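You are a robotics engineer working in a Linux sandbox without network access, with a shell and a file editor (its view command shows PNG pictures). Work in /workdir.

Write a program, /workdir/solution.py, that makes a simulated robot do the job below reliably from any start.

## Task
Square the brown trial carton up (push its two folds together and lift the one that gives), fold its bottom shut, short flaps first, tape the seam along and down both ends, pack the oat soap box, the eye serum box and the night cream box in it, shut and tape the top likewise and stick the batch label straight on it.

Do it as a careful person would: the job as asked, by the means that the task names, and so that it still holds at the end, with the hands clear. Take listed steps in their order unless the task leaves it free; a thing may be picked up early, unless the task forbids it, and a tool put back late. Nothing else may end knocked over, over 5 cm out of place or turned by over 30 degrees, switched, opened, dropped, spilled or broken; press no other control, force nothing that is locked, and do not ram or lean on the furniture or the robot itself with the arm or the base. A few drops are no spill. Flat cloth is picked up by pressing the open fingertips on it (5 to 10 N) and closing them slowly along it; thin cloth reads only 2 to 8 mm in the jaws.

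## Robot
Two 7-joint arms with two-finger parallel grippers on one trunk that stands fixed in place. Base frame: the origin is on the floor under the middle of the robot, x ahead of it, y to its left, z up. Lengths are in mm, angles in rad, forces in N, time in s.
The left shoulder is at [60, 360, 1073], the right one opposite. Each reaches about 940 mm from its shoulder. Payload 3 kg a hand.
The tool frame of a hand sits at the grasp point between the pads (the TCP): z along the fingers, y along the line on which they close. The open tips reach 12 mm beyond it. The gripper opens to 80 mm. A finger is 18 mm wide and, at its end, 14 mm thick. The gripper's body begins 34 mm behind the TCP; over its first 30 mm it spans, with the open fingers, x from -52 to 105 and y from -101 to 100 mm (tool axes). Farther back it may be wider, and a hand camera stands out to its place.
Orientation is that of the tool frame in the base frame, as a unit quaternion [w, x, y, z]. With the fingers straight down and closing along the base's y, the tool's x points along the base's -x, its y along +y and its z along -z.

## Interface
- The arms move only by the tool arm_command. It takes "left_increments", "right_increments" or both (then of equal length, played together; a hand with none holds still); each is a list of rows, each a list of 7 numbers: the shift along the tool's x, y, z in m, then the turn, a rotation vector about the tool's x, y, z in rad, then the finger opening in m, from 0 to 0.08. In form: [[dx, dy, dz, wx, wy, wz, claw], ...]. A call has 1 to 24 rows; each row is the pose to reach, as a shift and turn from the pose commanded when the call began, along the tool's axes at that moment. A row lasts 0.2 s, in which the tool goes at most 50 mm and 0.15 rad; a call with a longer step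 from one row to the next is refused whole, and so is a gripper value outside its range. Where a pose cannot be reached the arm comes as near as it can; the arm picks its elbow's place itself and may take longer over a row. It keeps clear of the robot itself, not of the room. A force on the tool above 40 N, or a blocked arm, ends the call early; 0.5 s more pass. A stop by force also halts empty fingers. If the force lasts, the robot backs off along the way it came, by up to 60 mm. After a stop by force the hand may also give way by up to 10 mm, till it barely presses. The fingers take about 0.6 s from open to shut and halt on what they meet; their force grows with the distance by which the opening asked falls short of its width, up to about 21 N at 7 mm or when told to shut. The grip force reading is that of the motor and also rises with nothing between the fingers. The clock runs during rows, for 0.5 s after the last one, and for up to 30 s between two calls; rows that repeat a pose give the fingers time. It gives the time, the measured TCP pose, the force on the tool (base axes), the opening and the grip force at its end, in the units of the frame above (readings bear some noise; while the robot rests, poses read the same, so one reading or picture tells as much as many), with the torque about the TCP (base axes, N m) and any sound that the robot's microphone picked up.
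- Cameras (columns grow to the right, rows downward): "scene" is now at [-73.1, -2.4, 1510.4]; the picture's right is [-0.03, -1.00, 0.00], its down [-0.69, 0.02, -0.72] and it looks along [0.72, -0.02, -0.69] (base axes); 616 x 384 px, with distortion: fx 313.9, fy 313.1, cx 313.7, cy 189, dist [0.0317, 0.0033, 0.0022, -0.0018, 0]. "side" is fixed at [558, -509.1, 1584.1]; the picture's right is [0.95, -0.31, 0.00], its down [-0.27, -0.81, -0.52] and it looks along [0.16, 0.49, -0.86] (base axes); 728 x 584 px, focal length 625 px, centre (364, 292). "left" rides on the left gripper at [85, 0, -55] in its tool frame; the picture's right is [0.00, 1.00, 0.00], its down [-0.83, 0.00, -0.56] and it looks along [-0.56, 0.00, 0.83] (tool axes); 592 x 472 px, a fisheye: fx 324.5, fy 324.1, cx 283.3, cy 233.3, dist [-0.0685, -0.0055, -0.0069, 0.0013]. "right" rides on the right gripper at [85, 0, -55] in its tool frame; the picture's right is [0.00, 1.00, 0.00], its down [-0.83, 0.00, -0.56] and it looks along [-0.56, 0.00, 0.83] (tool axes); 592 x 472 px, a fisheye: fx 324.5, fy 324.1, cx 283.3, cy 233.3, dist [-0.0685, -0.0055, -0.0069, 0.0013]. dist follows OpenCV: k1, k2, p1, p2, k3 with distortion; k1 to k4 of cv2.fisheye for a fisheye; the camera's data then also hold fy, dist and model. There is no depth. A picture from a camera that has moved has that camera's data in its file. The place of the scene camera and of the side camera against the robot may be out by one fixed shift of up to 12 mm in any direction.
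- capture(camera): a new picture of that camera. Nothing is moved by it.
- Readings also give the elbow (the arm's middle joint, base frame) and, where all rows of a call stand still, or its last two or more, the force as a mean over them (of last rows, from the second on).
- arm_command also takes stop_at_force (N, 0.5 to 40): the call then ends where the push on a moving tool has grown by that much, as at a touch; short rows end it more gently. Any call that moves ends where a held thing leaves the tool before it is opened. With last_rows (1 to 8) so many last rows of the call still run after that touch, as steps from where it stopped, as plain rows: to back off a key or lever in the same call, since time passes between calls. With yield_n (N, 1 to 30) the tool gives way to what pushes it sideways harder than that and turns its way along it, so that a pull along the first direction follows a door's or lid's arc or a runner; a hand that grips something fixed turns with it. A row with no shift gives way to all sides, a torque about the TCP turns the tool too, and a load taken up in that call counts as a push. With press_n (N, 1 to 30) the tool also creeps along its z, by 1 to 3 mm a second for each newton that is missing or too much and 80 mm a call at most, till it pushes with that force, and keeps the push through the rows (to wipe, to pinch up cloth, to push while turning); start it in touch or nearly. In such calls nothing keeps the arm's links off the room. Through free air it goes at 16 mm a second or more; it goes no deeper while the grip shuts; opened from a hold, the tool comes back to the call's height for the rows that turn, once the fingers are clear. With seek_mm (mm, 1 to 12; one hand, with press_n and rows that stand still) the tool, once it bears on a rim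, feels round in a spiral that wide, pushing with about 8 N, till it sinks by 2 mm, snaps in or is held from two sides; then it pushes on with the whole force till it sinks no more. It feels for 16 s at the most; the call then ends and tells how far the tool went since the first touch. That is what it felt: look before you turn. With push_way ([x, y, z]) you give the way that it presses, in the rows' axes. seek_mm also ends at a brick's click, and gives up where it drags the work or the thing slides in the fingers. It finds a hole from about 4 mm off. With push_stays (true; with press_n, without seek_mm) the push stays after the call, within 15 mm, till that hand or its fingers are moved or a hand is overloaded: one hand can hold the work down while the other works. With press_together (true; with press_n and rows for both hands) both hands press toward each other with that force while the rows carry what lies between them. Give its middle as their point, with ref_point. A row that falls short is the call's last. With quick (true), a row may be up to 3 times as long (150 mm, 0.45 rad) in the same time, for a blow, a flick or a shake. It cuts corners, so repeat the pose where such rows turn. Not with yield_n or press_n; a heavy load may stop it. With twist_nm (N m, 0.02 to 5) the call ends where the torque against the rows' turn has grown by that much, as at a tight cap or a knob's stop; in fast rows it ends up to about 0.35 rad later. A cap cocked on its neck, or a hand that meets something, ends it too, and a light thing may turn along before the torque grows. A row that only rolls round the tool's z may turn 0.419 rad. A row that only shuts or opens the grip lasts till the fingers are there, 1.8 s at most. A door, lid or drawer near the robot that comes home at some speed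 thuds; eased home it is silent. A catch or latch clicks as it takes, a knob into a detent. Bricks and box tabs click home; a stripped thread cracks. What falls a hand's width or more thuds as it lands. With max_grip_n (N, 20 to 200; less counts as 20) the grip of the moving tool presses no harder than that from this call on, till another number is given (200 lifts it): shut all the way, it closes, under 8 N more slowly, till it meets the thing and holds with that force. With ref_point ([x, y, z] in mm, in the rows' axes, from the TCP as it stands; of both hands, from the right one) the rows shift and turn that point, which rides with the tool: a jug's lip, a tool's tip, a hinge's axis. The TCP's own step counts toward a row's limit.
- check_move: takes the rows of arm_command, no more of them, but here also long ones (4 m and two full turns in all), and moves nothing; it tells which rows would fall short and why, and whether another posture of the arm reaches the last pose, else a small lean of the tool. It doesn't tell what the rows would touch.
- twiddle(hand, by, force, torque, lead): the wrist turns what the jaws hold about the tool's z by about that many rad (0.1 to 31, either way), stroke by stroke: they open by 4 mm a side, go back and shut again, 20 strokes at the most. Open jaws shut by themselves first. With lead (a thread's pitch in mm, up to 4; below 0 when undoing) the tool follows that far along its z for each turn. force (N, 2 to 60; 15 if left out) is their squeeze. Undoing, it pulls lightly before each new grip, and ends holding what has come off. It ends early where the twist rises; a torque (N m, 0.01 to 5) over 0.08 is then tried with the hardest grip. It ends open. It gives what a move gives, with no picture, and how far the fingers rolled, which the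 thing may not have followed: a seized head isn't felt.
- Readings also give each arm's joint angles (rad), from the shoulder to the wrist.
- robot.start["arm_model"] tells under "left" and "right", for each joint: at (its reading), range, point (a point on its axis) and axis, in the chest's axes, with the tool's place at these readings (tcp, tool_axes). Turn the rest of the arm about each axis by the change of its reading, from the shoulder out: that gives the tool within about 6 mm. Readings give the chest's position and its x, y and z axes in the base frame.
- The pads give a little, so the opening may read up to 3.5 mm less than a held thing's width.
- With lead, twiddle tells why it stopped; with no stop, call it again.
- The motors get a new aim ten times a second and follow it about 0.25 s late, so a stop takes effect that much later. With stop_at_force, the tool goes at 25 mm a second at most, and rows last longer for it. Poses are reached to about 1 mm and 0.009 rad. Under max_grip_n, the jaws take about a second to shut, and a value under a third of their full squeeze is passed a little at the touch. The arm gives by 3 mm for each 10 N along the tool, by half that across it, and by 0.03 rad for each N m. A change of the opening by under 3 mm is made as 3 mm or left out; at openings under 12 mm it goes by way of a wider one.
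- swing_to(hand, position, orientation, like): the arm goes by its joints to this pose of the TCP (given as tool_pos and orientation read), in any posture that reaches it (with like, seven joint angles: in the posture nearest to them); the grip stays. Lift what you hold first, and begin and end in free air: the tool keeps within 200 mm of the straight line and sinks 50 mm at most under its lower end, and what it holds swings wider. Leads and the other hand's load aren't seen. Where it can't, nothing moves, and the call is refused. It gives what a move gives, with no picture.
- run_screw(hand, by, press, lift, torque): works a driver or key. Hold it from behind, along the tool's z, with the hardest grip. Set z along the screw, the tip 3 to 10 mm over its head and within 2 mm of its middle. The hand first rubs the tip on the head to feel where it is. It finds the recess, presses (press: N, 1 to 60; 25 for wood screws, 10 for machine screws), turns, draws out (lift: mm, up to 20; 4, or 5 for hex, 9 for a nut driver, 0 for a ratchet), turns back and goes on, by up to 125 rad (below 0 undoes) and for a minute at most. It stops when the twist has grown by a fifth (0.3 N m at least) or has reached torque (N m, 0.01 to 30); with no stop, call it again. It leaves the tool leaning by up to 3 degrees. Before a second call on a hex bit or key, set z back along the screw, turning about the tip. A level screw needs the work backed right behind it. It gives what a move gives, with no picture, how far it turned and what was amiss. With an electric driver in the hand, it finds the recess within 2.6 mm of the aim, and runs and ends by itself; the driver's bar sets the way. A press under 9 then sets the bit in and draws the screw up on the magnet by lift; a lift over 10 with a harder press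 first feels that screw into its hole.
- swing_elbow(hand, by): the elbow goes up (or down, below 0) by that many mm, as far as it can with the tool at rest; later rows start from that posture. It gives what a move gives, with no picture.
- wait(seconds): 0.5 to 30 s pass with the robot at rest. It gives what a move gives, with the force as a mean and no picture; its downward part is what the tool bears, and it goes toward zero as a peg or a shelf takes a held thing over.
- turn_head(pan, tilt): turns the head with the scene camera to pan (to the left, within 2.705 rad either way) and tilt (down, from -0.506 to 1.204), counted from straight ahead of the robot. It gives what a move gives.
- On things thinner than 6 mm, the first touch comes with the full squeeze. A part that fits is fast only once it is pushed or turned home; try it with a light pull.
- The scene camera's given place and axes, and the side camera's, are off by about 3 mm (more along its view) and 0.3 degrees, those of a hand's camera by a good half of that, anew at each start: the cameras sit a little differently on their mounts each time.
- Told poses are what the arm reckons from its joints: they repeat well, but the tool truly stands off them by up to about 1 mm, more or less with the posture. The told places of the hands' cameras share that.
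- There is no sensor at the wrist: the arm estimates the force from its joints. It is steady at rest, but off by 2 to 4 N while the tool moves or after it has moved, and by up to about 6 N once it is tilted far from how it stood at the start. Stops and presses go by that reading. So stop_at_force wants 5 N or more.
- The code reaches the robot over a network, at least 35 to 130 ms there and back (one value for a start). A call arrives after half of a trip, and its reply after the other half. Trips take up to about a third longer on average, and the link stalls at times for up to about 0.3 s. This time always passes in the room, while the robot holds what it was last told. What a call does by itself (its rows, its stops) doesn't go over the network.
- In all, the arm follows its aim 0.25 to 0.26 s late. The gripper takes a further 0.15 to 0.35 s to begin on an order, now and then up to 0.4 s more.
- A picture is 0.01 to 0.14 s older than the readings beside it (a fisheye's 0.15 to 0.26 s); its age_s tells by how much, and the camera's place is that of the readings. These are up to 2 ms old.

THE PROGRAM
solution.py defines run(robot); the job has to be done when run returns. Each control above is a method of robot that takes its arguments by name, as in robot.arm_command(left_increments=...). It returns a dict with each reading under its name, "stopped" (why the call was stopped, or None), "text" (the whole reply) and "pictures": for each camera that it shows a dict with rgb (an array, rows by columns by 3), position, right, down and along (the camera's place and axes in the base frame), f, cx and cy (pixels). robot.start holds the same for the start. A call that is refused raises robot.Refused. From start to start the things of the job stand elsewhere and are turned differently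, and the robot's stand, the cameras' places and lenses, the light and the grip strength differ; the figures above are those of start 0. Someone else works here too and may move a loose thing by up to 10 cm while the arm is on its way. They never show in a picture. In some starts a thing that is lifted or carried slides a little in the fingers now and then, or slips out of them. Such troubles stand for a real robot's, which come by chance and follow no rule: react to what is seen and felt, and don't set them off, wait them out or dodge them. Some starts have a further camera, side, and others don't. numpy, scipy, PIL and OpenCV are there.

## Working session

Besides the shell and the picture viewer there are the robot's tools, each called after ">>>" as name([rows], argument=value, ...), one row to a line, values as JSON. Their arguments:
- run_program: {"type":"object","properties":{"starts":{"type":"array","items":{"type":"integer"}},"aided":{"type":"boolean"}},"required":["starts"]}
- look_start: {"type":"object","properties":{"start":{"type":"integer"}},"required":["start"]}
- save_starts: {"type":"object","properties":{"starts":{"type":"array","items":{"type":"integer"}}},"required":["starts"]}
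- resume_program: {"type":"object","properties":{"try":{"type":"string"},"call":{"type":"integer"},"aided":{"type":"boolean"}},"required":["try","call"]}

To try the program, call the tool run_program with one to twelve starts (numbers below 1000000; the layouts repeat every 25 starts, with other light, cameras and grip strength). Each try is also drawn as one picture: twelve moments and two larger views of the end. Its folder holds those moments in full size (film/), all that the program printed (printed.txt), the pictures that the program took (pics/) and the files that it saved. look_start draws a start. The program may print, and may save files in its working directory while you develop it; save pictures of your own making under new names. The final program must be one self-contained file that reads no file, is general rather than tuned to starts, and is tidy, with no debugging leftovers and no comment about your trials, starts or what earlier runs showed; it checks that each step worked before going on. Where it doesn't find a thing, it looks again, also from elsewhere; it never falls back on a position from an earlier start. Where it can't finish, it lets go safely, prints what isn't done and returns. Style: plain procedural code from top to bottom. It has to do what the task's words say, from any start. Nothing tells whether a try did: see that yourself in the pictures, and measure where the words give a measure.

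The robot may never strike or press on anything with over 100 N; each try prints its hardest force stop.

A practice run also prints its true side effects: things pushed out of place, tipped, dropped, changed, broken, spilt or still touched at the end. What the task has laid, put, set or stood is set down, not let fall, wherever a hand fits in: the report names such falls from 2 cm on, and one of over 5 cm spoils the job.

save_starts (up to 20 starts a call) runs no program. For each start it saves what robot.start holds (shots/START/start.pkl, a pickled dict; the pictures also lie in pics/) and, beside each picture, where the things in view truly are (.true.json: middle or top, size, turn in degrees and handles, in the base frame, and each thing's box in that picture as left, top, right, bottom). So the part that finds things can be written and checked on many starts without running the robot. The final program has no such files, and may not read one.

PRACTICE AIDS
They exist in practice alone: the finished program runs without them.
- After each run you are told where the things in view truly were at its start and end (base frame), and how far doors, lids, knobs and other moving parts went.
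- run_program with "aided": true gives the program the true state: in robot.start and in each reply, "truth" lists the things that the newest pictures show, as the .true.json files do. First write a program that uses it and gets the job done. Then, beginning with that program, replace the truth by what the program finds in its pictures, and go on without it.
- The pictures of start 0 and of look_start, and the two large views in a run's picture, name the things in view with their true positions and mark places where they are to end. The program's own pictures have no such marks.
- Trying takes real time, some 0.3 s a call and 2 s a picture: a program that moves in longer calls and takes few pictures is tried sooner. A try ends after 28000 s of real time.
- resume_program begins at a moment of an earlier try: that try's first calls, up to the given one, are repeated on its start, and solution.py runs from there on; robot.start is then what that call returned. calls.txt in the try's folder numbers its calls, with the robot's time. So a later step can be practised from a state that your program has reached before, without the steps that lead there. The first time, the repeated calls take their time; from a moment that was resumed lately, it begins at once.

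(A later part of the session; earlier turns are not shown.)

```bash
cd /workdir; ls runs/083_start0 | head -30; grep -n "STEP 6" runs/083_start0/log.txt; awk '/STEP 6/{f=1} f' runs/083_start0/log.txt | head -120 | cut -c1-190
```

```text
calls.txt
film
film.png
joints.txt
log.txt
pics
printed.txt
solution.py
state.pkl
100:STEP 6 tape the bottom @191 t=440
STEP 6 tape the bottom @191 t=440
    fit [654.4  53.2  39.7] 0.971
    T  @194 bb=44 bw=91 fb=44 lb=88 lw=89 rb=90 rw=89 | mid [654.5  53.  856. ] az 39.4 | inside [656.0, 54.0, 901.0] y-141 tNone
> take_gun @194 t=444
    white [671.9 302.5   0. ] 0.95 ([675.0, 315.0, 805.0], -90.0, 0)
    white [669.2 315.1  -0.1] 0.97 ([675.0, 315.0, 805.0], -90.0, 0)
    gun [716.6 429.3  10.6] 0.86 ([764.0, 469.0, 759.0], 10.0, 0)
    gun [718.  443.5  10.7] 0.93 ([764.0, 469.0, 759.0], 10.0, 0)
    [nip] @209 l [718.2 443.  778.2] e[ 0.2 -0.5  0.2] F[-0.3  0.   3.3] g21.9
    gun [717.5 493.6  11.4] 0.94 ([763.0, 520.0, 759.0], 11.0, 0)
    [deep] @218 l [718.  494.2 744.5] e[0.5 0.6 0.2] F[-0.1 -0.7  2.6] g39.9
        gun in hand [-51.8  17.7  -6.6] [array([ 40.5,  -0. , -21.3])] droop 9.4
    fit [654.4  53.3  39.6] 0.971
    T  @229 bb=44 bw=91 fb=44 lb=88 lt=0 lw=89 rb=90 rw=89 | mid [654.5  53.  856. ] az 39.4 | C [607.0, 113.0, 856.0] y-141 t90 | inside [656.0, 54.0, 901.0] y-141 tNone
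> tack_flaps @229 t=499
    [hold] @231 r [594.8   2.7 921.2] e[1.8 0.3 9.7] F[-1.6 -0.8 20.7] g68.2
    roller @233 [ 21.4   0.4 933.7] e [-0.7  0.4  0.6] F [ 2.8 -1.1] M 0.15 T -0.05 g22.0 R [-1.8 21.7] 
        gun in hand [-51.7  16.7  -7. ] [array([ 41.3,  -0.1, -21.2])] droop 9.1
    roller @235 [ 21.2   0.4 923.5] e [-0.9  0.4  0.4] F [ 2.5 -1.7] M 0.03 T -0.05 g22.0 R [-2. 22.] 
    roller @236 [ 20.6   0.2 921.3] e [-1.4  0.2  2.2] F [2.  0.3] M -0.20 T -0.34 g21.9 R [-1.  21.2] 
    roller @237 [ 18.2   0.1 920.9] e [-3.8  0.1  5.8] F [4.1 5.2] M -0.62 T -0.80 g21.9 R [-1.3 21.4] r
    roller @238 [ 19.3   0.4 920.1] e [-4.8  0.4  5.2] F [1.5 5. ] M -0.72 T -0.91 g22.0 R [-1.4 21.6] r
    roller @239 [100.1   0.5 916.1] e [-4.1  0.5  4.5] F [0.5 6.2] M -0.86 T -0.88 g22.6 R [-1.6 21.8] rrr
    roller @240 [131.5  -0.3 893.1] e [ 1.5 -0.3 -0.5] F [ 2.3 -3.5] M 0.15 T 0.17 g22.4 R [-0.9 21.2] rrr
    roller @241 [120.7   1.  897. ] e [ 2.6  1.  -1.3] F [ 4.8 -3.9] M 0.43 T 0.39 g22.4 R [-1.6 21.8] rrr
    roller @242 [115.3   0.7 901.7] e [ 1.9  0.7 -1.4] F [ 5.2 -2.6] M 0.49 T 0.33 g23.4 R [-1.1 21.4] rrr
    roller @243 [111.3   0.8 905.7] e [ 2.5  0.8 -2.4] F [ 4.4 -1.5] M 0.49 T 0.45 g23.8 R [-1.9 22.1] rrr
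    roller @244 [111.3   1.4 878.5] e [ 2.5  1.4 -1.7] F [ 3.3 -2.2] M 0.39 T 0.35 g23.9 R [-1.9 22. ] rrr
    roller @245 [107.2   1.  877.1] e [0.5 1.  0.2] F [ 4.1 -3. ] M 0.40 T 0.06 g24.1 R [-1.3 21.8] rrr
   ** 246 heard: snap
    roller @246 [108.1   0.7 875.1] e [ 2.   0.7 -0.2] F [ 6.2 -4.9] M 0.47 T 0.31 g24.1 R [-1.6 22. ] rrrs
    roller @247 [140.1   0.3 970.4] e [-0.2  0.3  0.1] F [ 1.3 -3.9] M 0.01 T 0.03 g23.9 R [-1.4 21.7] rrrs
        gun in hand [-54.3  10.5  -8. ] [array([ 39. ,   4.8, -20. ])] droop 7.8
> tape_seam @249 t=535
    [side] @251 r [695.2   1.6 922.9] e[ 0. -0. 10.] F[-5.6 -4.  19.7] g0.0
    roller @252 [-142.9   -0.2  958.9] e [-1.  -0.2 -0.1] F [ 2.6 -0.9] M -0.02 T -0.13 g22.0 R [-5.2 19.5] 
    roller @253 [-138.4    0.7  863.7] e [-0.1  0.7  0.6] F [ 3.  -1.7] M 0.07 T 0.02 g22.0 R [-5.2 19.5] 
    roller @254 [-125.5    0.2  862.4] e [-4.9  0.2 -0.2] F [-0.6 -3.2] M -0.51 T -0.58 g22.0 R [-4.8 18.9] 
    roller @255 [-121.5   -0.1  862.3] e [-7.7 -0.1  0.1] F [-0.5 -3.2] M -0.75 T -0.89 g22.2 R [-4.6 19.2] 
    roller @256 [-113.7   -0.1  862.1] e [-6.7 -0.1 -0. ] F [-1.1 -2. ] M -0.74 T -0.75 g23.0 R [-5.2 19.7] r
    roller @257 [-107.6   -0.3  861.9] e [-7.4 -0.3 -0.4] F [-2.4 -2.5] M -0.78 T -0.86 g23.6 R [-4.5 19.3] r
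    roller @258 [-101.     0.   861.7] e [-7.6  0.  -0.9] F [-1.9 -2.9] M -0.81 T -0.85 g24.1 R [-3.7 18.9] r
    roller @259 [-95.1   0.1 862.7] e [-8.4  0.1 -0.6] F [-2.1 -2.8] M -0.92 T -0.92 g24.9 R [-3.9 19.3] r
    roller @260 [-88.7   0.  862.9] e [-8.7  0.  -1.2] F [-3.  -2.2] M -0.84 T -1.00 g25.6 R [-3.8 19. ] r
    roller @261 [-88.3   0.7 905.6] e [-8.3  0.7 -1.6] F [-1.  -2.8] M -0.88 T -0.98 g25.6 R [-3.7 19.4] rrr
    roller @263 [-109.5   -0.4  927.2] e [ 0.4 -0.4 -0.6] F [ 2.3 -2.1] M 0.16 T 0.15 g22.0 R [-4.4 20. ] rrr
    roller @264 [ -6.9   0.4 918.6] e [-4.1  0.4  4.1] F [-0.4  5. ] M -0.67 T -0.91 g23.0 R [-3.9 19.6] rrrrrr
    roller @265 [ 99.7   0.4 915.9] e [-4.5  0.4  4.4] F [0.9 3.6] M -0.74 T -0.91 g23.4 R [-3.9 19.6] rrrrrrrrr
    roller @266 [131.   -0.2 893.2] e [ 1.  -0.2 -0.4] F [ 0.8 -4.1] M 0.16 T 0.19 g23.0 R [-4.6 20.1] rrrrrrrrrr
    roller @267 [120.7  -0.  896.6] e [ 2.6 -0.  -1.7] F [ 4.3 -4.2] M 0.55 T 0.46 g23.4 R [-4.  19.5] rrrrrrrrrr
    roller @268 [115.8   0.2 901.4] e [ 2.4  0.2 -1.7] F [ 4.1 -4.3] M 0.49 T 0.42 g23.9 R [-3.9 19.7] rrrrrrrrrr
    roller @269 [111.5   0.8 906.3] e [ 2.7  0.8 -1.8] F [ 3.8 -3.6] M 0.54 T 0.39 g24.7 R [-4.5 19.8] rrrrrrrrrr
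    roller @270 [111.5   0.7 878.5] e [ 2.7  0.7 -1.6] F [ 4.7 -3. ] M 0.59 T 0.43 g24.7 R [-4.3 19.8] rrrrrrrrrr
    roller @271 [107.6   0.2 877.4] e [0.8 0.2 0.5] F [ 3.4 -4.6] M 0.38 T -0.05 g24.9 R [-3.8 19.7] rrrrrrrrrr
   ** 272 heard: snap
    roller @272 [107.3   0.  875.1] e [ 1.3  0.  -0.3] F [ 6.2 -1.7] M 0.40 T 0.15 g24.9 R [-3.8 19.3] rrrrrrrrrrs
    roller @273 [140.2  -1.  969.9] e [-0.2 -1.  -0.4] F [ 2.5 -3.8] M 0.08 T 0.03 g24.9 R [-3.6 19.4] rrrrrrrrrrs
        gun in hand [-62.7   7.5  -8.4] [array([ 31.1,   4.7, -19.6])] droop 7.3
> lay_gun_down @275 t=586
    fit [657.8  55.8  39.3] 0.97
    T  @289 bb=90 bw=91 fb=90 lb=90 lw=89 rb=90 rw=89 | mid [655.   52.5 856. ] az 39.0 | C [608.0, 113.0, 856.0] y-141 t90 | inside [656.0, 54.0, 901.0] y-141 tNone
    tape seen 1.00 min 0.16 med 0.21
    tape seen 1.00 min 0.21 med 0.22
    tape seen 1.00 min -0.00 med 0.00
    TROUBLE tape_shut tape is missing on the seam or on an end 301
    fit [658.2  55.9  39.3] 0.971
    T  @312 bb=90 bw=91 fb=90 lb=90 lw=89 rb=90 rw=89 | mid [655.   52.5 856. ] az 39.0 | C [608.0, 113.0, 856.0] y-141 t90 | inside [656.0, 54.0, 901.0] y-141 tNone
> take_gun @312 t=660
    white [669.5 314.5   0.1] 0.96 ([675.0, 315.0, 805.0], -90.0, 0)
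    gun [729.7 496.1  11.6] 0.94 ([776.0, 522.0, 759.0], 11.0, 0)
    [deep] @321 l [730.7 495.6 744.2] e[ 1.  -0.5 -0.1] F[-0.7  0.1  2.1] g40.1
        gun in hand [-51.4  16.9  -5.7] [array([ 40.4,  -0.1, -22.2])] droop 10.5
    fit [658.2  55.8  39.3] 0.97
    T  @332 bb=90 bw=91 fb=90 lb=90 lt=0 lw=89 rb=90 rw=89 | mid [655.   52.5 856. ] az 39.0 | C [608.0, 113.0, 856.0] y-141 t90 | inside [656.0, 54.0, 901.0] y-141 tNone
> tack_flaps @332 t=693
    [hold] @334 r [596.9   5.8 921.3] e[0.4 0.5 9.8] F[-2.8 -2.4 17.3] g69.7
    roller @336 [ 22.5  -0.1 933.4] e [ 0.4 -0.1  0.3] F [ 2.  -2.7] M 0.01 T 0.06 g22.0 R [-3.8 17.4] rrrrrrrrrrs
        gun in hand [-51.3  16.7  -5.3] [array([ 40.6,   0.2, -21.6])] droop 10.4
    roller @338 [ 22.3  -0.1 922.7] e [ 0.2 -0.1 -0.4] F [ 1.3 -1.9] M 0.12 T 0.06 g22.0 R [-4.  17.6] 
    roller @339 [ 20.8   0.1 921.4] e [-1.3  0.1  2.3] F [0.8 0.5] M -0.26 T -0.28 g21.9 R [-2.6 16.5] r
    roller @340 [ 18.7  -0.4 920.8] e [-3.4 -0.4  5.7] F [1.3 6. ] M -0.59 T -0.76 g22.0 R [-3.2 16.9] r
    roller @341 [ 19.8  -0.6 919.8] e [-4.3 -0.6  5. ] F [0.9 5.6] M -0.65 T -0.85 g22.0 R [-3.3 17.1] r
    roller @342 [ 99.8   1.3 915.6] e [-4.4  1.3  4.2] F [1.4 3.9] M -0.80 T -0.88 g22.6 R [-2.6 16.5] rrr
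    roller @343 [130.4   0.7 893.2] e [ 0.3  0.7 -0.4] F [ 3.3 -2.8] M 0.17 T 0.03 g22.4 R [-3.7 17.3] rrr
    roller @344 [118.6   0.6 898.9] e [0.5 0.6 0.6] F [ 3.1 -2.6] M 0.18 T -0.01 g22.4 R [-3.2 17. ] rrr
    roller @345 [116.2   1.5 901.5] e [ 2.8  1.5 -1.7] F [ 4.6 -0.8] M 0.43 T 0.36 g22.6 R [-3.9 17.5] rrr
    roller @346 [110.2  -0.1 906.8] e [ 1.4 -0.1 -1.3] F [ 4.8 -2.3] M 0.64 T 0.26 g23.6 R [-4.3 17.8] rrr
    roller @347 [110.4  -0.3 878.6] e [ 1.5 -0.3 -1.6] F [ 3.6 -3.2] M 0.37 T 0.22 g23.6 R [-3.2 17. ] rrr
    roller @348 [107.5  -0.8 876.2] e [ 0.7 -0.8 -0.7] F [ 4.5 -3.3] M 0.41 T 0.10 g23.6 R [-3.3 16.8] rrr
   ** 349 heard: snap
    roller @349 [107.6  -0.2 874.1] e [ 1.5 -0.2 -1.3] F [ 5.4 -3.4] M 0.53 T 0.20 g23.6 R [-3.1 16.8] rrrs
    roller @350 [139.8  -0.5 970.2] e [-0.6 -0.5 -0.1] F [ 1.5 -2. ] M 0.04 T 0.03 g23.6 R [-3.1 16.8] rrrs
        gun in hand [-54.   12.2  -7.5] [array([ 39.5,   4.4, -21.1])] droop 8.7
> tape_seam @352 t=729
    [side] @354 r [699.3   3.7 923.2] e[ 0.6 -0.3 10.3] F[-3.3 -6.1 18. ] g0.0
    roller @355 [-143.4    1.   958.9] e [-1.6  1.  -0.1] F [ 3.5 -2.9] M 0.00 T -0.15 g22.0 R [-4.2 18. ] 
    roller @356 [-137.5    0.2  863.5] e [0.8 0.2 0.4] F [ 2.  -1.6] M 0.02 T 0.11 g22.0 R [-5.  18.9] 
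    roller @357 [-127.3   -0.4  862.8] e [-6.8 -0.4  0.3] F [-2.4 -1.2] M -0.71 T -0.72 g22.0 R [-3.7 18.2] 
    roller @358 [-121.1   -0.9  862.6] e [-7.3 -0.9  0.4] F [-3.1  0.3] M -0.76 T -0.78 g22.6 R [-3.6 18.1] 
    roller @359 [-115.5   -0.4  862.8] e [-8.5 -0.4  0.7] F [-3.2 -0.2] M -0.74 T -0.89 g23.2 R [-3.4 18. ] 
    roller @360 [-108.7   -2.1  863.1] e [-8.5 -2.1  0.8] F [-2.9  0.1] M -0.76 T -0.84 g23.8 R [-3.2 17.9] 
    roller @361 [-102.6   -1.4  863.2] e [-9.1 -1.4  0.5] F [-3.7 -1.7] M -0.80 T -0.98 g24.5 R [-3.  17.9] r
    roller @362 [-96.1  -0.9 863.5] e [-9.4 -0.9  0.2] F [-4.3 -2.5] M -0.77 T -1.04 g25.3 R [-3.5 18.4] r
    roller @363 [-88.8  -1.9 864.3] e [-8.8 -1.9  0.2] F [-5.  -0.6] M -0.95 T -0.89 g26.0 R [-2.8 17.9] r
    roller @364 [-87.7   0.4 905.3] e [-7.7  0.4 -1.8] F [-1.8 -3.7] M -0.84 T -0.86 g26.0 R [-2.1 17.8] rrr
    roller @366 [-108.7   -0.2  927.4] e [ 1.2 -0.2 -0.4] F [ 1.2 -2.9] M 0.17 T 0.24 g22.0 R [-3.  18.5] rrr
    roller @367 [ -7.4   0.3 918.7] e [-4.5  0.3  4.2] F [0.2 4.8] M -0.83 T -1.02 g23.0 R [-2.2 17.7] rrrrrr
    roller @368 [ 98.5   0.1 915.8] e [-5.7  0.1  4.3] F [-0.4  3. ] M -0.78 T -1.02 g23.4 R [-2.2 17.8] rrrrrrrrr
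    roller @369 [129.8   0.3 894. ] e [-0.2  0.3  0.4] F [ 1.8 -2.4] M 0.10 T 0.05 g23.0 R [-2.4 18. ] rrrrrrrrrr
    roller @370 [119.3   1.  897.8] e [ 1.2  1.  -0.5] F [ 3.2 -3.1] M 0.40 T 0.11 g23.0 R [-1.5 17.1] rrrrrrrrrr
    roller @371 [115.5  -0.1 901.9] e [ 2.1 -0.1 -1.3] F [ 4.5 -3.1] M 0.52 T 0.37 g23.6 R [-3.  18.3] rrrrrrrrrr
    roller @372 [111.   -0.3 906.6] e [ 2.2 -0.3 -1.5] F [ 3.4 -2.1] M 0.62 T 0.38 g24.3 R [-3.1 18.3] rrrrrrrrrr
    roller @373 [110.7  -0.2 878.8] e [ 1.8 -0.2 -1.3] F [ 3.  -1.4] M 0.56 T 0.38 g24.3 R [-3.1 18.2] rrrrrrrrrr
    roller @374 [107.6  -0.  876.6] e [ 0.8 -0.  -0.3] F [ 2.6 -2.9] M 0.27 T 0.09 g24.3 R [-2.4 17.6] rrrrrrrrrr
   ** 375 heard: snap
    roller @375 [107.6   0.4 875.1] e [ 1.5  0.4 -0.2] F [ 3.8 -1.1] M 0.51 T 0.25 g24.3 R [-3.2 18.6] rrrrrrrrrrs
    roller @376 [139.7   0.3 970.3] e [-0.6  0.3 -0. ] F [ 1.3 -4.2] M 0.10 T -0.04 g24.3 R [-1.6 17.1] rrrrrrrrrrs
        gun in hand [-62.9   8.9  -7.8] [array([ 31.8,   3.3, -19.8])] droop 7.8
> lay_gun_down @378 t=779
    fit [659.8  55.2  39.2] 0.97
```

```bash
cd /workdir; grep -h "tape seen" runs/083_*/log.txt | awk '{print}' | wc -l; for r in runs/083_*; do echo $r $(grep -h "tape seen" $r/log.txt | awk '{printf "%s/%s/%s  ", $3,$5,$7}'); done
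```

```text
54
runs/083_start0 1.00/0.16/0.21 1.00/0.21/0.22 1.00/-0.00/0.00 1.00/0.17/0.21 1.00/0.21/0.22 1.00/-0.00/-0.00 1.00/0.17/0.22 1.00/0.21/0.22 1.00/-0.00/-0.00
runs/083_start101 1.00/0.17/0.22 1.00/0.22/0.22 1.00/-0.01/0.00
runs/083_start102 1.00/0.17/0.21 1.00/0.20/0.22 1.00/0.19/0.19 1.00/0.18/0.22 1.00/0.21/0.22 1.00/0.18/0.19
runs/083_start104
runs/083_start105
runs/083_start106 1.00/0.17/0.22 1.00/0.22/0.22 1.00/0.20/0.21 1.00/0.18/0.22 1.00/0.22/0.22 1.00/0.18/0.19
runs/083_start113 1.00/0.17/0.21 1.00/0.21/0.22 1.00/0.19/0.20 1.00/0.18/0.22 1.00/0.22/0.22 1.00/0.19/0.19
runs/083_start12 1.00/0.17/0.21 1.00/0.22/0.22 1.00/0.19/0.20 1.00/0.18/0.21 1.00/0.22/0.22 1.00/0.18/0.19
runs/083_start122 1.00/0.17/0.22 1.00/0.22/0.22 1.00/0.19/0.19 1.00/0.18/0.22 1.00/0.22/0.22 1.00/0.19/0.19
runs/083_start14 1.00/0.17/0.22 1.00/0.21/0.22 1.00/0.19/0.20 1.00/0.18/0.22 1.00/0.21/0.22 1.00/0.18/0.19
runs/083_start21 1.00/0.16/0.21 1.00/0.22/0.22 1.00/0.19/0.20 1.00/0.19/0.22 1.00/0.21/0.22 1.00/0.20/0.20
runs/083_start9
```

```bash
cd /workdir; awk '/STEP 6/{f=1} f' runs/083_start21/log.txt | head -66 | cut -c1-150 | grep -v "^ *white\|^ *gun \["; echo; awk '/STEP 6/{f=1} f' runs/083_start101/log.txt | head -40 | cut -c1-150 | grep -v "^ *white\|^ *gun \["
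```

```text
STEP 6 tape the bottom @188 t=442
    fit [650.   51.7  37.7] 0.981
    T  @191 bb=44 bw=91 fb=45 lb=89 lw=89 rb=90 | C [606.0, 116.0, 856.0] y-142 t90 | inside [653.0, 55.0, 901.0] y-142 tNone
> take_gun @191 t=445
    [nip] @206 l [717.2 444.3 778.3] e[ 0.  -0.1  0.3] F[-0.4 -0.2  0.9] g22.0
    [deep] @215 l [717.3 496.1 744.7] e[0.3 0.3 0.4] F[0.1 0.8 1.9] g40.0
        gun in hand [-50.9  17.8  -7.6] [array([ 41.3,  -0.5, -19.3])] droop 7.6
    fit [650.1  51.7  37.8] 0.981
    T  @226 bb=44 bw=91 fb=45 lb=89 lt=0 lw=89 rb=90 rw=89 | mid [652.5  54.5 856. ] az 37.7 | C [606.0, 116.0, 856.0] y-142 t90 | inside [653.0, 55.0
> tack_flaps @226 t=504
    [hold] @228 r [588.2   3.4 921.8] e[ 1.2  0.5 10.3] F[-2.7 -3.4 21.3] g68.5
    roller @230 [ 22.2   0.8 933.2] e [0.1 0.8 0.1] F [-0.2 -5.6] M 0.14 T 0.06 g22.0 R [-2.6 20.4] 
        gun in hand [-51.4  17.2  -4.2] [array([ 41.3,  -0.3, -21.8])] droop 11.2
    roller @232 [ 21.8   0.5 923.1] e [-0.2  0.5  0. ] F [-0.3 -5. ] M 0.15 T 0.06 g22.0 R [-2.4 20.4] 
    roller @233 [ 21.3   0.4 921. ] e [-0.8  0.4  1.9] F [ 0.3 -3. ] M -0.13 T -0.19 g22.0 R [-2.3 20.3] 
    roller @234 [ 19.    0.1 921. ] e [-3.1  0.1  5.9] F [1.1 2.3] M -0.51 T -0.68 g22.0 R [-1.9 20. ] r
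    roller @235 [ 19.3   0.4 920.5] e [-4.8  0.4  5.4] F [-0.7  1.9] M -0.80 T -0.85 g22.0 R [-2.4 20.7] r
    roller @236 [ 98.1  -0.4 917.7] e [-6.1 -0.4  6. ] F [-0.3  3.9] M -0.84 T -1.08 g22.3 R [-2.3 20.7] rrr
    roller @237 [130.4   0.6 893.3] e [ 0.3  0.6 -0.3] F [-1.  -4.5] M 0.27 T -0.01 g22.0 R [-1.9 19.7] rrrr
    roller @238 [123.2   0.9 897.1] e [ 5.1  0.9 -1.2] F [ 5.5 -6.1] M 0.76 T 0.59 g22.6 R [-2.6 20.1] rrrrr
    roller @239 [119.2   1.3 901.2] e [ 5.8  1.3 -1.9] F [ 5.4 -5.6] M 0.83 T 0.77 g22.9 R [-3.  20.3] rrrrr
    roller @240 [113.9   1.2 905.7] e [ 5.1  1.2 -2.5] F [ 5.6 -5.7] M 0.81 T 0.79 g23.9 R [-3.3 20.1] rrrrr
    roller @241 [114.    1.4 878.2] e [ 5.2  1.4 -2. ] F [ 4.  -3.7] M 0.79 T 0.68 g23.9 R [-2.4 20.3] rrrrrrr
   ** 242 heard: snap
    roller @242 [111.3   0.7 875.6] e [ 4.5  0.7 -1.3] F [ 6.3 -6.5] M 0.74 T 0.61 g23.9 R [-2.6 20.3] rrrrrrrs
    roller @243 [140.8   0.7 970.8] e [0.5 0.7 0.5] F [ 0.9 -6.2] M 0.16 T 0.08 g22.6 R [-2.  20.1] rrrrrrrs
        gun in hand [-52.7  14.7  -6.2] [array([ 39.4,   1.4, -21.1])] droop 9.5
> tape_seam @245 t=539
    [side] @247 r [690.   -1.2 923.3] e[ 0.9  0.  10.4] F[-5.1 -4.9 21.6] g0.0
    roller @248 [-141.1    0.   959.4] e [0.7 0.  0.4] F [ 0.  -5.6] M 0.01 T -0.00 g22.0 R [-4.9 22.2] 
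    roller @249 [-137.3   -0.8  863.2] e [ 1.  -0.8  0.1] F [ 0.1 -4.7] M -0.04 T 0.04 g22.0 R [-4.6 21.7] 
    roller @250 [-122.6   -0.3  862.7] e [-2.  -0.3  0.1] F [-2.8 -5.6] M -0.44 T -0.31 g22.0 R [-4.1 21.5] 
    roller @251 [-120.3    0.2  862.9] e [-6.5  0.2  0.6] F [-4.6 -6. ] M -0.65 T -0.97 g22.0 R [-3.9 21.6] r
    roller @252 [-114.2   -0.6  861.9] e [-7.2 -0.6 -0.2] F [-4.4 -6.1] M -0.85 T -0.93 g22.6 R [-3.4 21.3] r
    roller @253 [-108.4   -0.   862.2] e [-8.1 -0.  -0.1] F [-5.4 -5.7] M -0.86 T -1.11 g22.9 R [-3.6 21.6] r
    roller @254 [-101.6   -0.6  861.9] e [-8.1 -0.6 -0.8] F [-5.5 -6. ] M -0.97 T -0.95 g23.6 R [-3.1 21.1] r
    roller @255 [-95.9  -1.4 862.8] e [-9.2 -1.4 -0.5] F [-4.6 -4.5] M -1.19 T -1.11 g24.2 R [-2.7 21.3] r
    roller @256 [-90.   -1.4 863.6] e [-10.   -1.4  -0.5] F [-5.1 -4.1] M -1.17 T -1.26 g25.1 R [-2.8 21.3] r
    roller @257 [-82.6  -0.8 864.2] e [-9.3 -0.8 -1. ] F [-5.3 -5.9] M -0.96 T -1.11 g25.7 R [-1.7 21. ] r
    roller @258 [-82.6  -0.5 907.8] e [-9.3 -0.5 -0.4] F [-5.3 -7.1] M -1.07 T -1.14 g25.7 R [-2.2 21.5] rrr
    roller @260 [-110.1    0.9  927.7] e [-0.3  0.9 -0. ] F [-1.  -5.5] M 0.35 T -0.10 g22.0 R [-2.7 21.4] rrr
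    roller @261 [ -7.   -0.1 921.6] e [-4.2 -0.1  6.9] F [-1.2  3. ] M -0.94 T -0.96 g22.3 R [-2.  20.8] rrrrrr
    roller @262 [ 99.2   0.6 918.9] e [-5.   0.6  7.2] F [-1.8  4.8] M -1.07 T -1.04 g22.6 R [-2.4 21.3] rrrrrrrrr
    roller @263 [130.3   0.2 893.5] e [ 0.2  0.2 -0.1] F [-0.1 -3.5] M 0.30 T 0.01 g22.3 R [-2.8 21.4] rrrrrrrrrr
    roller @264 [123.4   0.6 897.1] e [ 5.3  0.6 -1.2] F [ 4.8 -5.5] M 0.80 T 0.70 g23.2 R [-2.6 21.2] rrrrrrrrrrr
    roller @265 [118.1   0.8 902.2] e [ 4.7  0.8 -0.9] F [ 5.5 -5.9] M 0.86 T 0.61 g23.9 R [-3.  21.7] rrrrrrrrrrr
    roller @266 [114.2   1.2 906.2] e [ 5.4  1.2 -2. ] F [ 6.  -5.9] M 0.79 T 0.78 g24.5 R [-3.2 21.8] rrrrrrrrrrr
    roller @267 [114.2   1.1 878. ] e [ 5.4  1.1 -2.2] F [ 4.  -3.4] M 0.88 T 0.78 g24.5 R [-3.3 21.8] rrrrrrrrrrrr
   ** 268 heard: snap
    roller @268 [111.    0.5 875.5] e [ 4.2  0.5 -1.4] F [ 4.2 -5.7] M 0.68 T 0.47 g24.5 R [-2. 21.] rrrrrrrrrrrrs
    roller @269 [140.6   0.2 971.1] e [0.3 0.2 0.8] F [ 0.6 -7.2] M 0.21 T -0.06 g22.6 R [-3.  21.7] rrrrrrrrrrrrs
        gun in hand [-59.8  13.9  -6.7] [array([ 33.2,   1.9, -19.6])] droop 8.3
> lay_gun_down @271 t=592
    fit [655.6  53.9  37.8] 0.982
    T  @285 bb=90 bw=91 fb=90 lb=90 lw=89 rb=90 rw=89 | mid [653.5  53.5 856. ] az 37.7 | C [607.0, 115.0, 856.0] y-142 t90 | inside [654.0, 54.0, 901
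    tape seen 1.00 min 0.16 med 0.21
    tape seen 1.00 min 0.22 med 0.22
    tape seen 1.00 min 0.19 med 0.20
STEP 7 slide the carton clear @297 t=650
    fit [655.5  53.9  37.8] 0.981
    T  @301 bb=90 bw=91 fb=90 lb=90 lw=89 rb=90 rw=89 | mid [653.5  53.5 856. ] az 37.7 | C [607.0, 115.0, 856.0] y-142 t90 | inside [654.0, 54.0, 901

STEP 6 tape the bottom @186 t=445
    fit [647.3  55.8  39.2] 0.973
    T  @189 bb=45 bw=92 fb=44 ft=1 lb=88 lw=88 rb=90 | C [605.0, 118.0, 856.0] y-141 t90 | inside [653.0, 59.0, 901.0] y-141 tNone
> take_gun @189 t=448
    [nip] @204 l [713.6 593.2 777.4] e[ 0.2  0.2 -0.6] F[ 1.4 -0.8  1.4] g21.8
    [deep] @213 l [703.3 633.4 744. ] e[ 0.4  0.3 -0.3] F[1.2 2.  1. ] g39.9
        gun in hand [-55.6  17.1  -4.3] [array([ 36.1,  -0.2, -21.1])] droop 10.7
    fit [647.3  55.8  39.3] 0.974
    T  @224 bb=45 bw=92 fb=44 lb=88 lt=0 lw=88 rb=90 rw=88 | mid [651.5  57.  856. ] az 39.4 | C [605.0, 118.0, 856.0] y-141 t90 | inside [653.0, 59.0
> tack_flaps @224 t=503
    [hold] @226 r [586.7   5.7 921.9] e[ 1.1  0.4 10.4] F[-3.1 -3.3 19.1] g67.7
    roller @228 [ 22.    0.9 933.7] e [-0.1  0.9  0.6] F [ 2.  -6.7] M 0.59 T -0.02 g22.1 R [-3.6 18.1] 
        gun in hand [-56.3  17.3  -3.7] [array([ 35.9,   0.6, -21.3])] droop 11.1
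    roller @230 [ 21.1   0.8 924.4] e [-1.   0.8  1.2] F [ 2.6 -4.4] M 0.45 T -0.24 g21.8 R [-2.8 17.6] 
    roller @231 [ 19.3   0.9 923.9] e [-2.8  0.9  4.8] F [2.6 0.5] M -0.14 T -0.74 g21.8 R [-2.2 17. ] r
    roller @232 [ 19.4   0.5 923.4] e [-4.7  0.5  5.5] F [2.1 1.3] M -0.33 T -0.87 g21.8 R [-2.7 17.4] r
    roller @233 [ 99.8   1.1 918.9] e [-4.4  1.1  4.4] F [-0.8 -1.1] M -0.36 T -0.92 g22.4 R [-2.2 17. ] rrr
    roller @234 [130.6  -0.4 893.1] e [ 0.5 -0.4 -0.5] F [ 2.3 -5.9] M 0.76 T 0.19 g22.4 R [-2.9 17.5] rrrr
    roller @235 [119.4   0.3 897.4] e [ 1.2  0.3 -1. ] F [ 5.5 -6.7] M 1.05 T 0.32 g23.8 R [-3.  17.5] rrrr
    roller @236 [116.2   0.6 901. ] e [ 2.8  0.6 -2.1] F [ 3.9 -6.8] M 1.07 T 0.41 g24.1 R [-3.4 17.7] rrrr
    roller @237 [111.3   0.8 907.2] e [ 2.5  0.8 -1. ] F [ 3.8 -7.1] M 1.13 T 0.34 g25.1 R [-3.1 17.6] rrrr
    roller @238 [110.9   0.5 878.8] e [ 2.1  0.5 -1.3] F [ 4.2 -5.6] M 1.08 T 0.33 g25.1 R [-3.6 18. ] rrrr
   ** 239 heard: snap
    roller @239 [108.3   0.1 875.9] e [ 1.6  0.1 -1. ] F [ 3.5 -7.5] M 0.93 T 0.22 g25.1 R [-3.  17.3] rrrrs
    roller @240 [139.7  -0.5 970.4] e [-0.7 -0.5  0.1] F [ 0.8 -8.8] M 0.57 T -0.09 g23.8 R [-2.7 17.2] rrrrs
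        gun in hand [-59.1  11.1  -4.6] [array([ 34. ,   3.7, -20.6])] droop 10.2
> tape_seam @242 t=537
    [side] @244 r [688.6   3.5 923.6] e[ 0.9 -0.4 10.7] F[-7.3 -4.3 21.7] g0.0
    roller @245 [-143.5    1.1  959. ] e [-1.6  1.1  0. ] F [ 1.7 -6.2] M 0.49 T -0.25 g22.1 R [-7.6 21.4] 
    roller @246 [-138.5   -0.   862.8] e [-0.2 -0.  -0.3] F [-0.  -6.3] M 0.42 T -0.02 g22.1 R [-7.6 21.8] 
    roller @247 [-121.2    0.3  863.2] e [-0.6  0.3  0.6] F [-1.1 -7.2] M 0.30 T -0.08 g22.1 R [-7.7 22.1] 
    roller @248 [-119.5   -0.5  862.7] e [-5.7 -0.5  0.4] F [-2.4 -7.1] M -0.14 T -0.58 g22.1 R [-6.9 21.4] 
    roller @249 [-113.7   -0.5  861.8] e [-6.7 -0.5 -0.4] F [-2.3 -7.6] M -0.29 T -0.69 g22.4 R [-6.  21.1] 
    roller @250 [-108.6   -0.3  862.3] e [-8.4 -0.3 -0. ] F [-2.1 -6.5] M -0.36 T -0.89 g22.8 R [-5.3 20.8] 
    roller @251 [-101.2   -1.   862.8] e [-7.7 -1.   0.1] F [-2.5 -6.4] M -0.33 T -0.77 g23.4 R [-5.4 21.2] 
    roller @252 [-95.4  -0.5 862.4] e [-8.7 -0.5 -0.9] F [-2.8 -6.2] M -0.34 T -0.87 g24.1 R [-5.1 20.8] 
```

```bash
cd /workdir; ls runs/083_start0/pics | grep -v json | tr '\n' ' ' | cut -c1-1500; echo; grep -n "capture" runs/083_start0/calls.txt | sed -n 28,45p | cut -c1-100
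```

```text
000_left.png 000_right.png 000_scene.png 000_side.png 006_scene.png 009_right.png 013_right.png 016_right.png 020_right.png 029_right.png 032_right.png 036_right.png 049_right.png 053_right.png 066_right.png 069_right.png 082_right.png 088_scene.png 091_left.png 105_left.png 149_right.png 167_right.png 170_right.png 182_right.png 200_right.png 203_right.png 230_right.png 233_right.png 236_scene.png 239_left.png 242_scene.png 245_left.png 254_left.png 263_scene.png 269_right.png 275_scene.png 289_scene.png 316_scene.png 332_right.png 334_right.png 337_right.png 342_left.png 356_right.png 359_left.png 362_left.png 370_scene.png 376_right.png 381_scene.png 395_scene.png 422_scene.png 437_right.png 439_right.png 443_right.png 448_left.png 461_right.png 464_left.png 467_left.png 476_scene.png 482_right.png 487_scene.png 501_scene.png 528_scene.png 543_right.png 545_right.png 548_right.png 554_left.png 

206:206 457.9 s capture
215:215 474.3 s capture
223:223 486.1 s capture
229:229 499.4 s capture
234:234 512.7 s capture
248:248 533.4 s capture
274:274 585.0 s capture
289:289 620.8 s capture
291:291 622.0 s capture
294:294 627.4 s capture
299:299 637.4 s capture
312:312 660.0 s capture
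315:315 663.9 s capture
318:318 667.8 s capture
326:326 680.0 s capture
332:332 693.3 s capture
337:337 706.4 s capture
351:351 727.2 s capture
```

```bash
cd /workdir; ls -d runs/07[5-9]* runs/08[0-2]* | tr '\n' ' '; echo; awk '/STEP 6/{f=1} f' runs/077_start0/log.txt | grep -v "^ *white\|^ *gun \[" | head -64 | cut -c1-140; grep -n -A14 "^def roll_to_far_end" runs/077_start0/solution.py; grep -h " grip " runs/083_*/log.txt | head -0; for r in runs/083_*; do echo $r $(grep -h " grip " $r/log.txt | head -2 | awk '{print $2}'); done
```

```text
runs/075_start0 runs/075_start25 runs/075_start50 runs/076_start25 runs/076_start37 runs/077_start0 runs/077_start12 runs/077_start14 runs/077_start17 runs/077_start21 runs/077_start24 runs/077_start3 runs/077_start9 runs/078_start14 runs/079_start14 runs/080_start14 runs/081_start14 runs/082_start14 
STEP 6 tape the bottom @194 t=418
    fit [653.   52.8  38.5] 0.97
    T  @197 bb=44 bw=92 fb=44 lb=89 lw=88 rb=89 rw=88 | mid [653.   52.5 856. ] az 38.3 | inside [655.0, 54.0, 901.0] y-142 tNone
> take_gun @197 t=421
    [nip] @212 l [718.1 443.  778.3] e[ 0.4 -0.5  0.3] F[0.6 0.6 1.6] g21.9
    [deep] @221 l [717.8 493.8 743.3] e[0.4 0.3 0.1] F[-0.4  0.2  2.5] g39.9
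    [gun up, droop 5.3 23.9] @230 l [716.8 493.5 768.9] e[-0.6  0.  -1.1] F[-0.2  1.7 -2.7] g22.0
        gun in hand [-50.4  16.9  -9.7] [array([ 41.9,  -0.4, -19.7])]
    fit [653.1  53.   38.5] 0.97
    T  @237 bb=44 bw=92 fb=44 ft=2 lb=89 rb=89 rw=88 | C [607.0, 114.0, 856.0] y-142 t90 | inside [655.0, 54.0, 901.0] y-142 tNone
> tack_flaps @237 t=481
    [hold] @239 r [592.    4.5 921.3] e[1.3 1.1 9.8] F[-0.9 -3.4 18. ] g68.0
    T  @240 bb=90 bt=0 bw=92 fb=90 ft=2 lb=90 rb=90 rt=-0 rw=88 | C [607.0, 114.0, 856.0] y-142 t90 | inside [655.0, 54.0, 901.0] y-142 tNon
    roller @242 [ 21.9   0.5 928.9] e [-0.1  0.5 -0.2] F [ 0.7 -1.6] M 0.18 T 0.04 g22.0 R [-2.7 17.8] 
    roller @243 [ 22.4   0.2 923.4] e [0.3 0.2 0.3] F [ 1.2 -2.2] M 0.12 T 0.04 g22.0 R [-3.  18.2] 
    roller @244 [ 21.2   0.2 921.1] e [-0.9  0.2  2. ] F [ 1.6 -0.6] M -0.10 T -0.17 g21.9 R [-2.6 17.9] 
    roller @245 [ 18.6   0.2 920.7] e [-3.5  0.2  5.5] F [2.6 4.3] M -0.58 T -0.66 g21.9 R [-2.4 17.5] r
    roller @246 [ 19.4   0.1 919.9] e [-4.7  0.1  5.3] F [1.3 4.3] M -0.68 T -0.81 g22.0 R [-2.2 17.6] r
    roller @247 [ 99.2   1.7 916.2] e [-4.9  1.7  4.9] F [-0.2  4.2] M -0.80 T -0.93 g22.6 R [-1.8 17. ] rrr
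    roller @248 [130.5  -0.3 894. ] e [ 0.5 -0.3  0.1] F [ 2.2 -2.3] M 0.23 T -0.00 g22.4 R [-2.6 17.5] rrrr
    roller @249 [120.9   0.5 896.9] e [ 2.5  0.5 -1.9] F [ 5.2 -3.4] M 0.48 T 0.51 g22.4 R [-2.5 17.4] rrrr
    roller @250 [116.5   0.6 902.3] e [ 2.6  0.6 -1.6] F [ 5.  -3.9] M 0.55 T 0.43 g23.2 R [-2.8 17.8] rrrr
    roller @251 [111.3   1.  909. ] e [ 1.6  1.  -0.1] F [ 4.6 -3.8] M 0.58 T 0.19 g23.9 R [-2.5 17.9] rrrr
    roller @252 [107.9   1.1 913.4] e [ 2.4  1.1 -1.2] F [ 5.5 -3.1] M 0.63 T 0.37 g24.5 R [-2.9 17.7] rrrr
    roller @253 [104.4   0.8 918.4] e [ 2.8  0.8 -1.7] F [ 6.2 -3.8] M 0.52 T 0.49 g25.3 R [-2.6 17.6] rrrr
    roller @254 [100.7   1.1 923.8] e [ 2.9  1.1 -2. ] F [ 5. -4.] M 0.56 T 0.49 g26.0 R [-2.8 17.5] rrrrr
    roller @255 [100.1   0.9 895.5] e [ 2.2  0.9 -2.3] F [ 5.5 -1.4] M 0.71 T 0.49 g26.0 R [-3.1 18.1] rrrrrr
    T  @256 bb=90 bt=0 bw=92 fb=90 ft=1 lb=90 rb=90 rt=-0 rw=88 | C [608.0, 114.0, 856.0] y-142 t90 | inside [655.0, 54.0, 901.0] y-142 tNon
    roller @257 [ 93.1   0.2 889.7] e [ 1.3  0.2 -0.9] F [ 5.2 -4.2] M 0.37 T 0.27 g26.2 R [-2.3 17.5] rrrrrr
   ** 258 heard: snap
    roller @258 [ 92.5  -0.3 886.9] e [ 2.4 -0.3 -1. ] F [ 7.9 -3.7] M 0.60 T 0.37 g26.2 R [-2.5 17.1] rrrrrrs
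    roller @259 [140.1   0.3 970.5] e [-0.3  0.3  0.2] F [ 2.1 -2.2] M 0.14 T 0.07 g25.5 R [-2.5 17.6] rrrrrrs
        gun in hand [-55.7   7.3 -11.4] [array([ 38.9,   7.1, -19.4])]
    T tacked @262 bb=90 bt=0 bw=92 fb=90 lb=90 lw=88 rb=90 rt=-0 rw=88 | mid [652.5  51.5 856. ] az 38.5 | C [607.0, 113.0, 856.0] y-142 t90
> tape_seam @262 t=520
    [side] @264 r [693.3   0.6 923.1] e[ 0.4 -0.  10.2] F[-5.2 -4.8 18.5] g0.0
    T  @265 bb=90 bt=1 bw=92 fb=90 ft=1 lb=90 rb=90 rt=-0 rw=88 | C [607.0, 113.0, 856.0] y-142 t90 | inside [655.0, 53.0, 901.0] y-142 tNon
    roller @266 [-141.6    0.1  959. ] e [ 0.3  0.1 -0. ] F [ 1.8 -3.2] M -0.01 T -0.04 g22.0 R [-4.4 19.1] 
    roller @267 [-137.7   -0.4  862.9] e [ 0.6 -0.4 -0.2] F [ 2.5 -2.6] M 0.06 T 0.04 g22.0 R [-4.1 18.8] 
    roller @268 [-126.1   -0.3  862.6] e [-5.6 -0.3  0.1] F [-2.8 -4. ] M -0.63 T -0.60 g22.0 R [-3.4 18.7] 
    roller @269 [-119.8   -0.3  862.5] e [-6.  -0.3  0.3] F [-2.4 -3.6] M -0.73 T -0.66 g22.4 R [-3.1 18.2] 
    roller @270 [-115.     0.3  862.5] e [-8.   0.3  0.3] F [-2.3 -2.1] M -0.72 T -0.93 g23.0 R [-3.1 18.4] 
    roller @271 [-107.7   -0.1  862.5] e [-7.5 -0.1  0.2] F [-3.3 -0.8] M -0.76 T -0.85 g23.6 R [-3.1 18.3] 
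    roller @272 [-100.9   -0.1  862.7] e [-7.4 -0.1  0. ] F [-2.6 -1.1] M -0.82 T -0.80 g24.3 R [-3.5 18.7] 
    roller @273 [-94.8  -0.2 863. ] e [-8.1 -0.2 -0.3] F [-2.3 -1.2] M -0.94 T -0.89 g25.1 R [-3.2 18.6] r
    roller @274 [-88.6  -0.4 863.6] e [-8.7 -0.4 -0.6] F [-2.1 -2. ] M -0.87 T -0.93 g25.6 R [-3.4 18.9] r
    roller @275 [-87.   -0.3 906.1] e [-7.  -0.3 -1.1] F [-2.5 -2.2] M -0.92 T -0.81 g25.8 R [-2.2 18.1] rrr
    roller @277 [-110.1    0.2  928. ] e [-0.2  0.2  0.2] F [ 0.8 -2.9] M 0.24 T -0.03 g22.0 R [-3.1 18.7] rrr
    roller @278 [ -7.4   0.  919.2] e [-4.6  0.   4.9] F [-0.1  6.7] M -0.76 T -0.95 g23.2 R [-3.4 19.1] rrrrrr
    T  @279 bb=90 bt=1 bw=92 fb=90 ft=1 lb=90 rb=90 rt=-0 rw=88 | C [608.0, 113.0, 856.0] y-142 t90 | inside [655.0, 53.0, 901.0] y-142 tNon
    roller @280 [100.1   0.5 915.8] e [-4.1  0.5  4.6] F [-0.5  4.5] M -0.82 T -0.90 g23.8 R [-2.4 18.5] rrrrrrrrr
    roller @281 [125.2  -0.5 901.1] e [-4.9 -0.5  7.2] F [3.9 4.2] M -0.90 T -1.14 g24.9 R [-1.8 18.2] rrrrrrrrrr
    roller @282 [117.5   0.3 901.1] e [-1.   0.3  2.3] F [4.2 0.4] M -0.23 T -0.35 g24.9 R [-2.2 18. ] rrrrrrrrrrr
    roller @283 [111.8  -0.7 906.5] e [-2.1 -0.7  2.6] F [ 2.9 -0.1] M -0.17 T -0.44 g23.9 R [-2.1 18.2] rrrrrrrrrrr
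    roller @284 [108.2   0.3 912.1] e [-1.5  0.3  2.9] F [3.7 0.4] M -0.19 T -0.43 g23.4 R [-3.1 19. ] rrrrrrrrrrr
    roller @285 [104.6   0.  917.1] e [-1.   0.   2.6] F [ 3.7 -0.4] M -0.29 T -0.35 g22.8 R [-2.5 18.5] rrrrrrrrrrr
    roller @286 [100.6   0.3 922.9] e [-1.   0.3  2.9] F [3.2 0. ] M -0.29 T -0.35 g22.0 R [-2.4 18.6] rrrrrrrrrrr
    roller @287 [ 98.3  -0.1 925.4] e [ 0.5 -0.1 -0.3] F [ 2.2 -2.6] M 0.08 T 0.01 g22.0 R [-1.9 18.1] rrrrrrrrrrr
    roller @288 [ 95.1  -0.  903.7] e [-2.8 -0.   5.9] F [2.1 3.5] M -0.87 T -0.92 g23.9 R [-2.4 18.5] rrrrrrrrrrr
    T  @289 bb=90 bt=1 bw=92 fb=90 ft=1 lb=90 rb=90 rt=-0 rw=88 | C [608.0, 113.0, 856.0] y-142 t90 | inside [655.0, 53.0, 901.0] y-142 tNon
    roller @290 [ 87.5  -0.2 896. ] e [-4.3 -0.2  5.3] F [1.  3.2] M -0.99 T -0.97 g25.5 R [-1.7 17.8] rrrrrrrrrrrr
    roller @291 [ 85.3  -0.5 893.6] e [-4.8 -0.5  5.6] F [3.6 5.4] M -0.97 T -1.03 g26.0 R [-2.1 18.4] rrrrrrrrrrrrr
    roller @292 [ 83.2   0.1 891.5] e [-5.5  0.1  6.3] F [3.4 3.2] M -1.00 T -1.07 g26.8 R [-1.9 18.4] rrrrrrrrrrrrr
    roller @293 [ 81.9   0.4 888.4] e [-5.6  0.4  6. ] F [3.7 5.7] M -1.13 T -1.12 g27.6 R [-2.3 18.4] rrrrrrrrrrrrrr
1352:def roll_to_far_end(top, low):
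1353-    """Rolls on at the height low, then down the far wall, and raises the handle there till the blade cuts."""
1354-    roll((END - 6, low - 3, 41), step=7)
1355-    roll((END + 20, low, 48), (END + 20, top - 18, 54))
1356-    twist = pry(END + 13, top - 18, 54, 0.8)
1357-    roll((END + 13, top - LEG, 54, twist), step=4)
1358-    peek()  #DEV
1359-    for lean in range(42, 21, -4):
1360-        roll((END + 13, top - LEG, lean, twist))
1361-        if "snap" in S["sounds"]:
1362-            break
1363-    roll((END + 25, top - LEG, lean), (END + 30, top - LEG + 10, 35), (END + 30, top + 60, 35), step=12)
1364-    gun_in_hand()  #DEV
1365-
1366-
runs/083_start0 16.2 20.7
runs/083_start101 22.1 22.0
runs/083_start102 28.0 31.3
runs/083_start104 34.3 30.9
runs/083_start105 24.2 22.7
runs/083_start106 24.2 23.3
runs/083_start113 20.6 33.0
runs/083_start12 16.3 27.3
runs/083_start122 26.2 26.0
runs/083_start14 25.0 21.3
runs/083_start21 17.4 17.3
runs/083_start9 21.3 22.0
```

```bash
cd /workdir; python3 -c "
from PIL import Image
a=[Image.open(f).convert('RGB') for f in ['runs/083_start0/pics/342_left.png','runs/083_start0/pics/554_left.png']]
im=Image.new('RGB',(1184,472)); [im.paste(x,(592*i,0)) for i,x in enumerate(a)]; im.save('/tmp/a.png')"
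```

```text
(no output)
```

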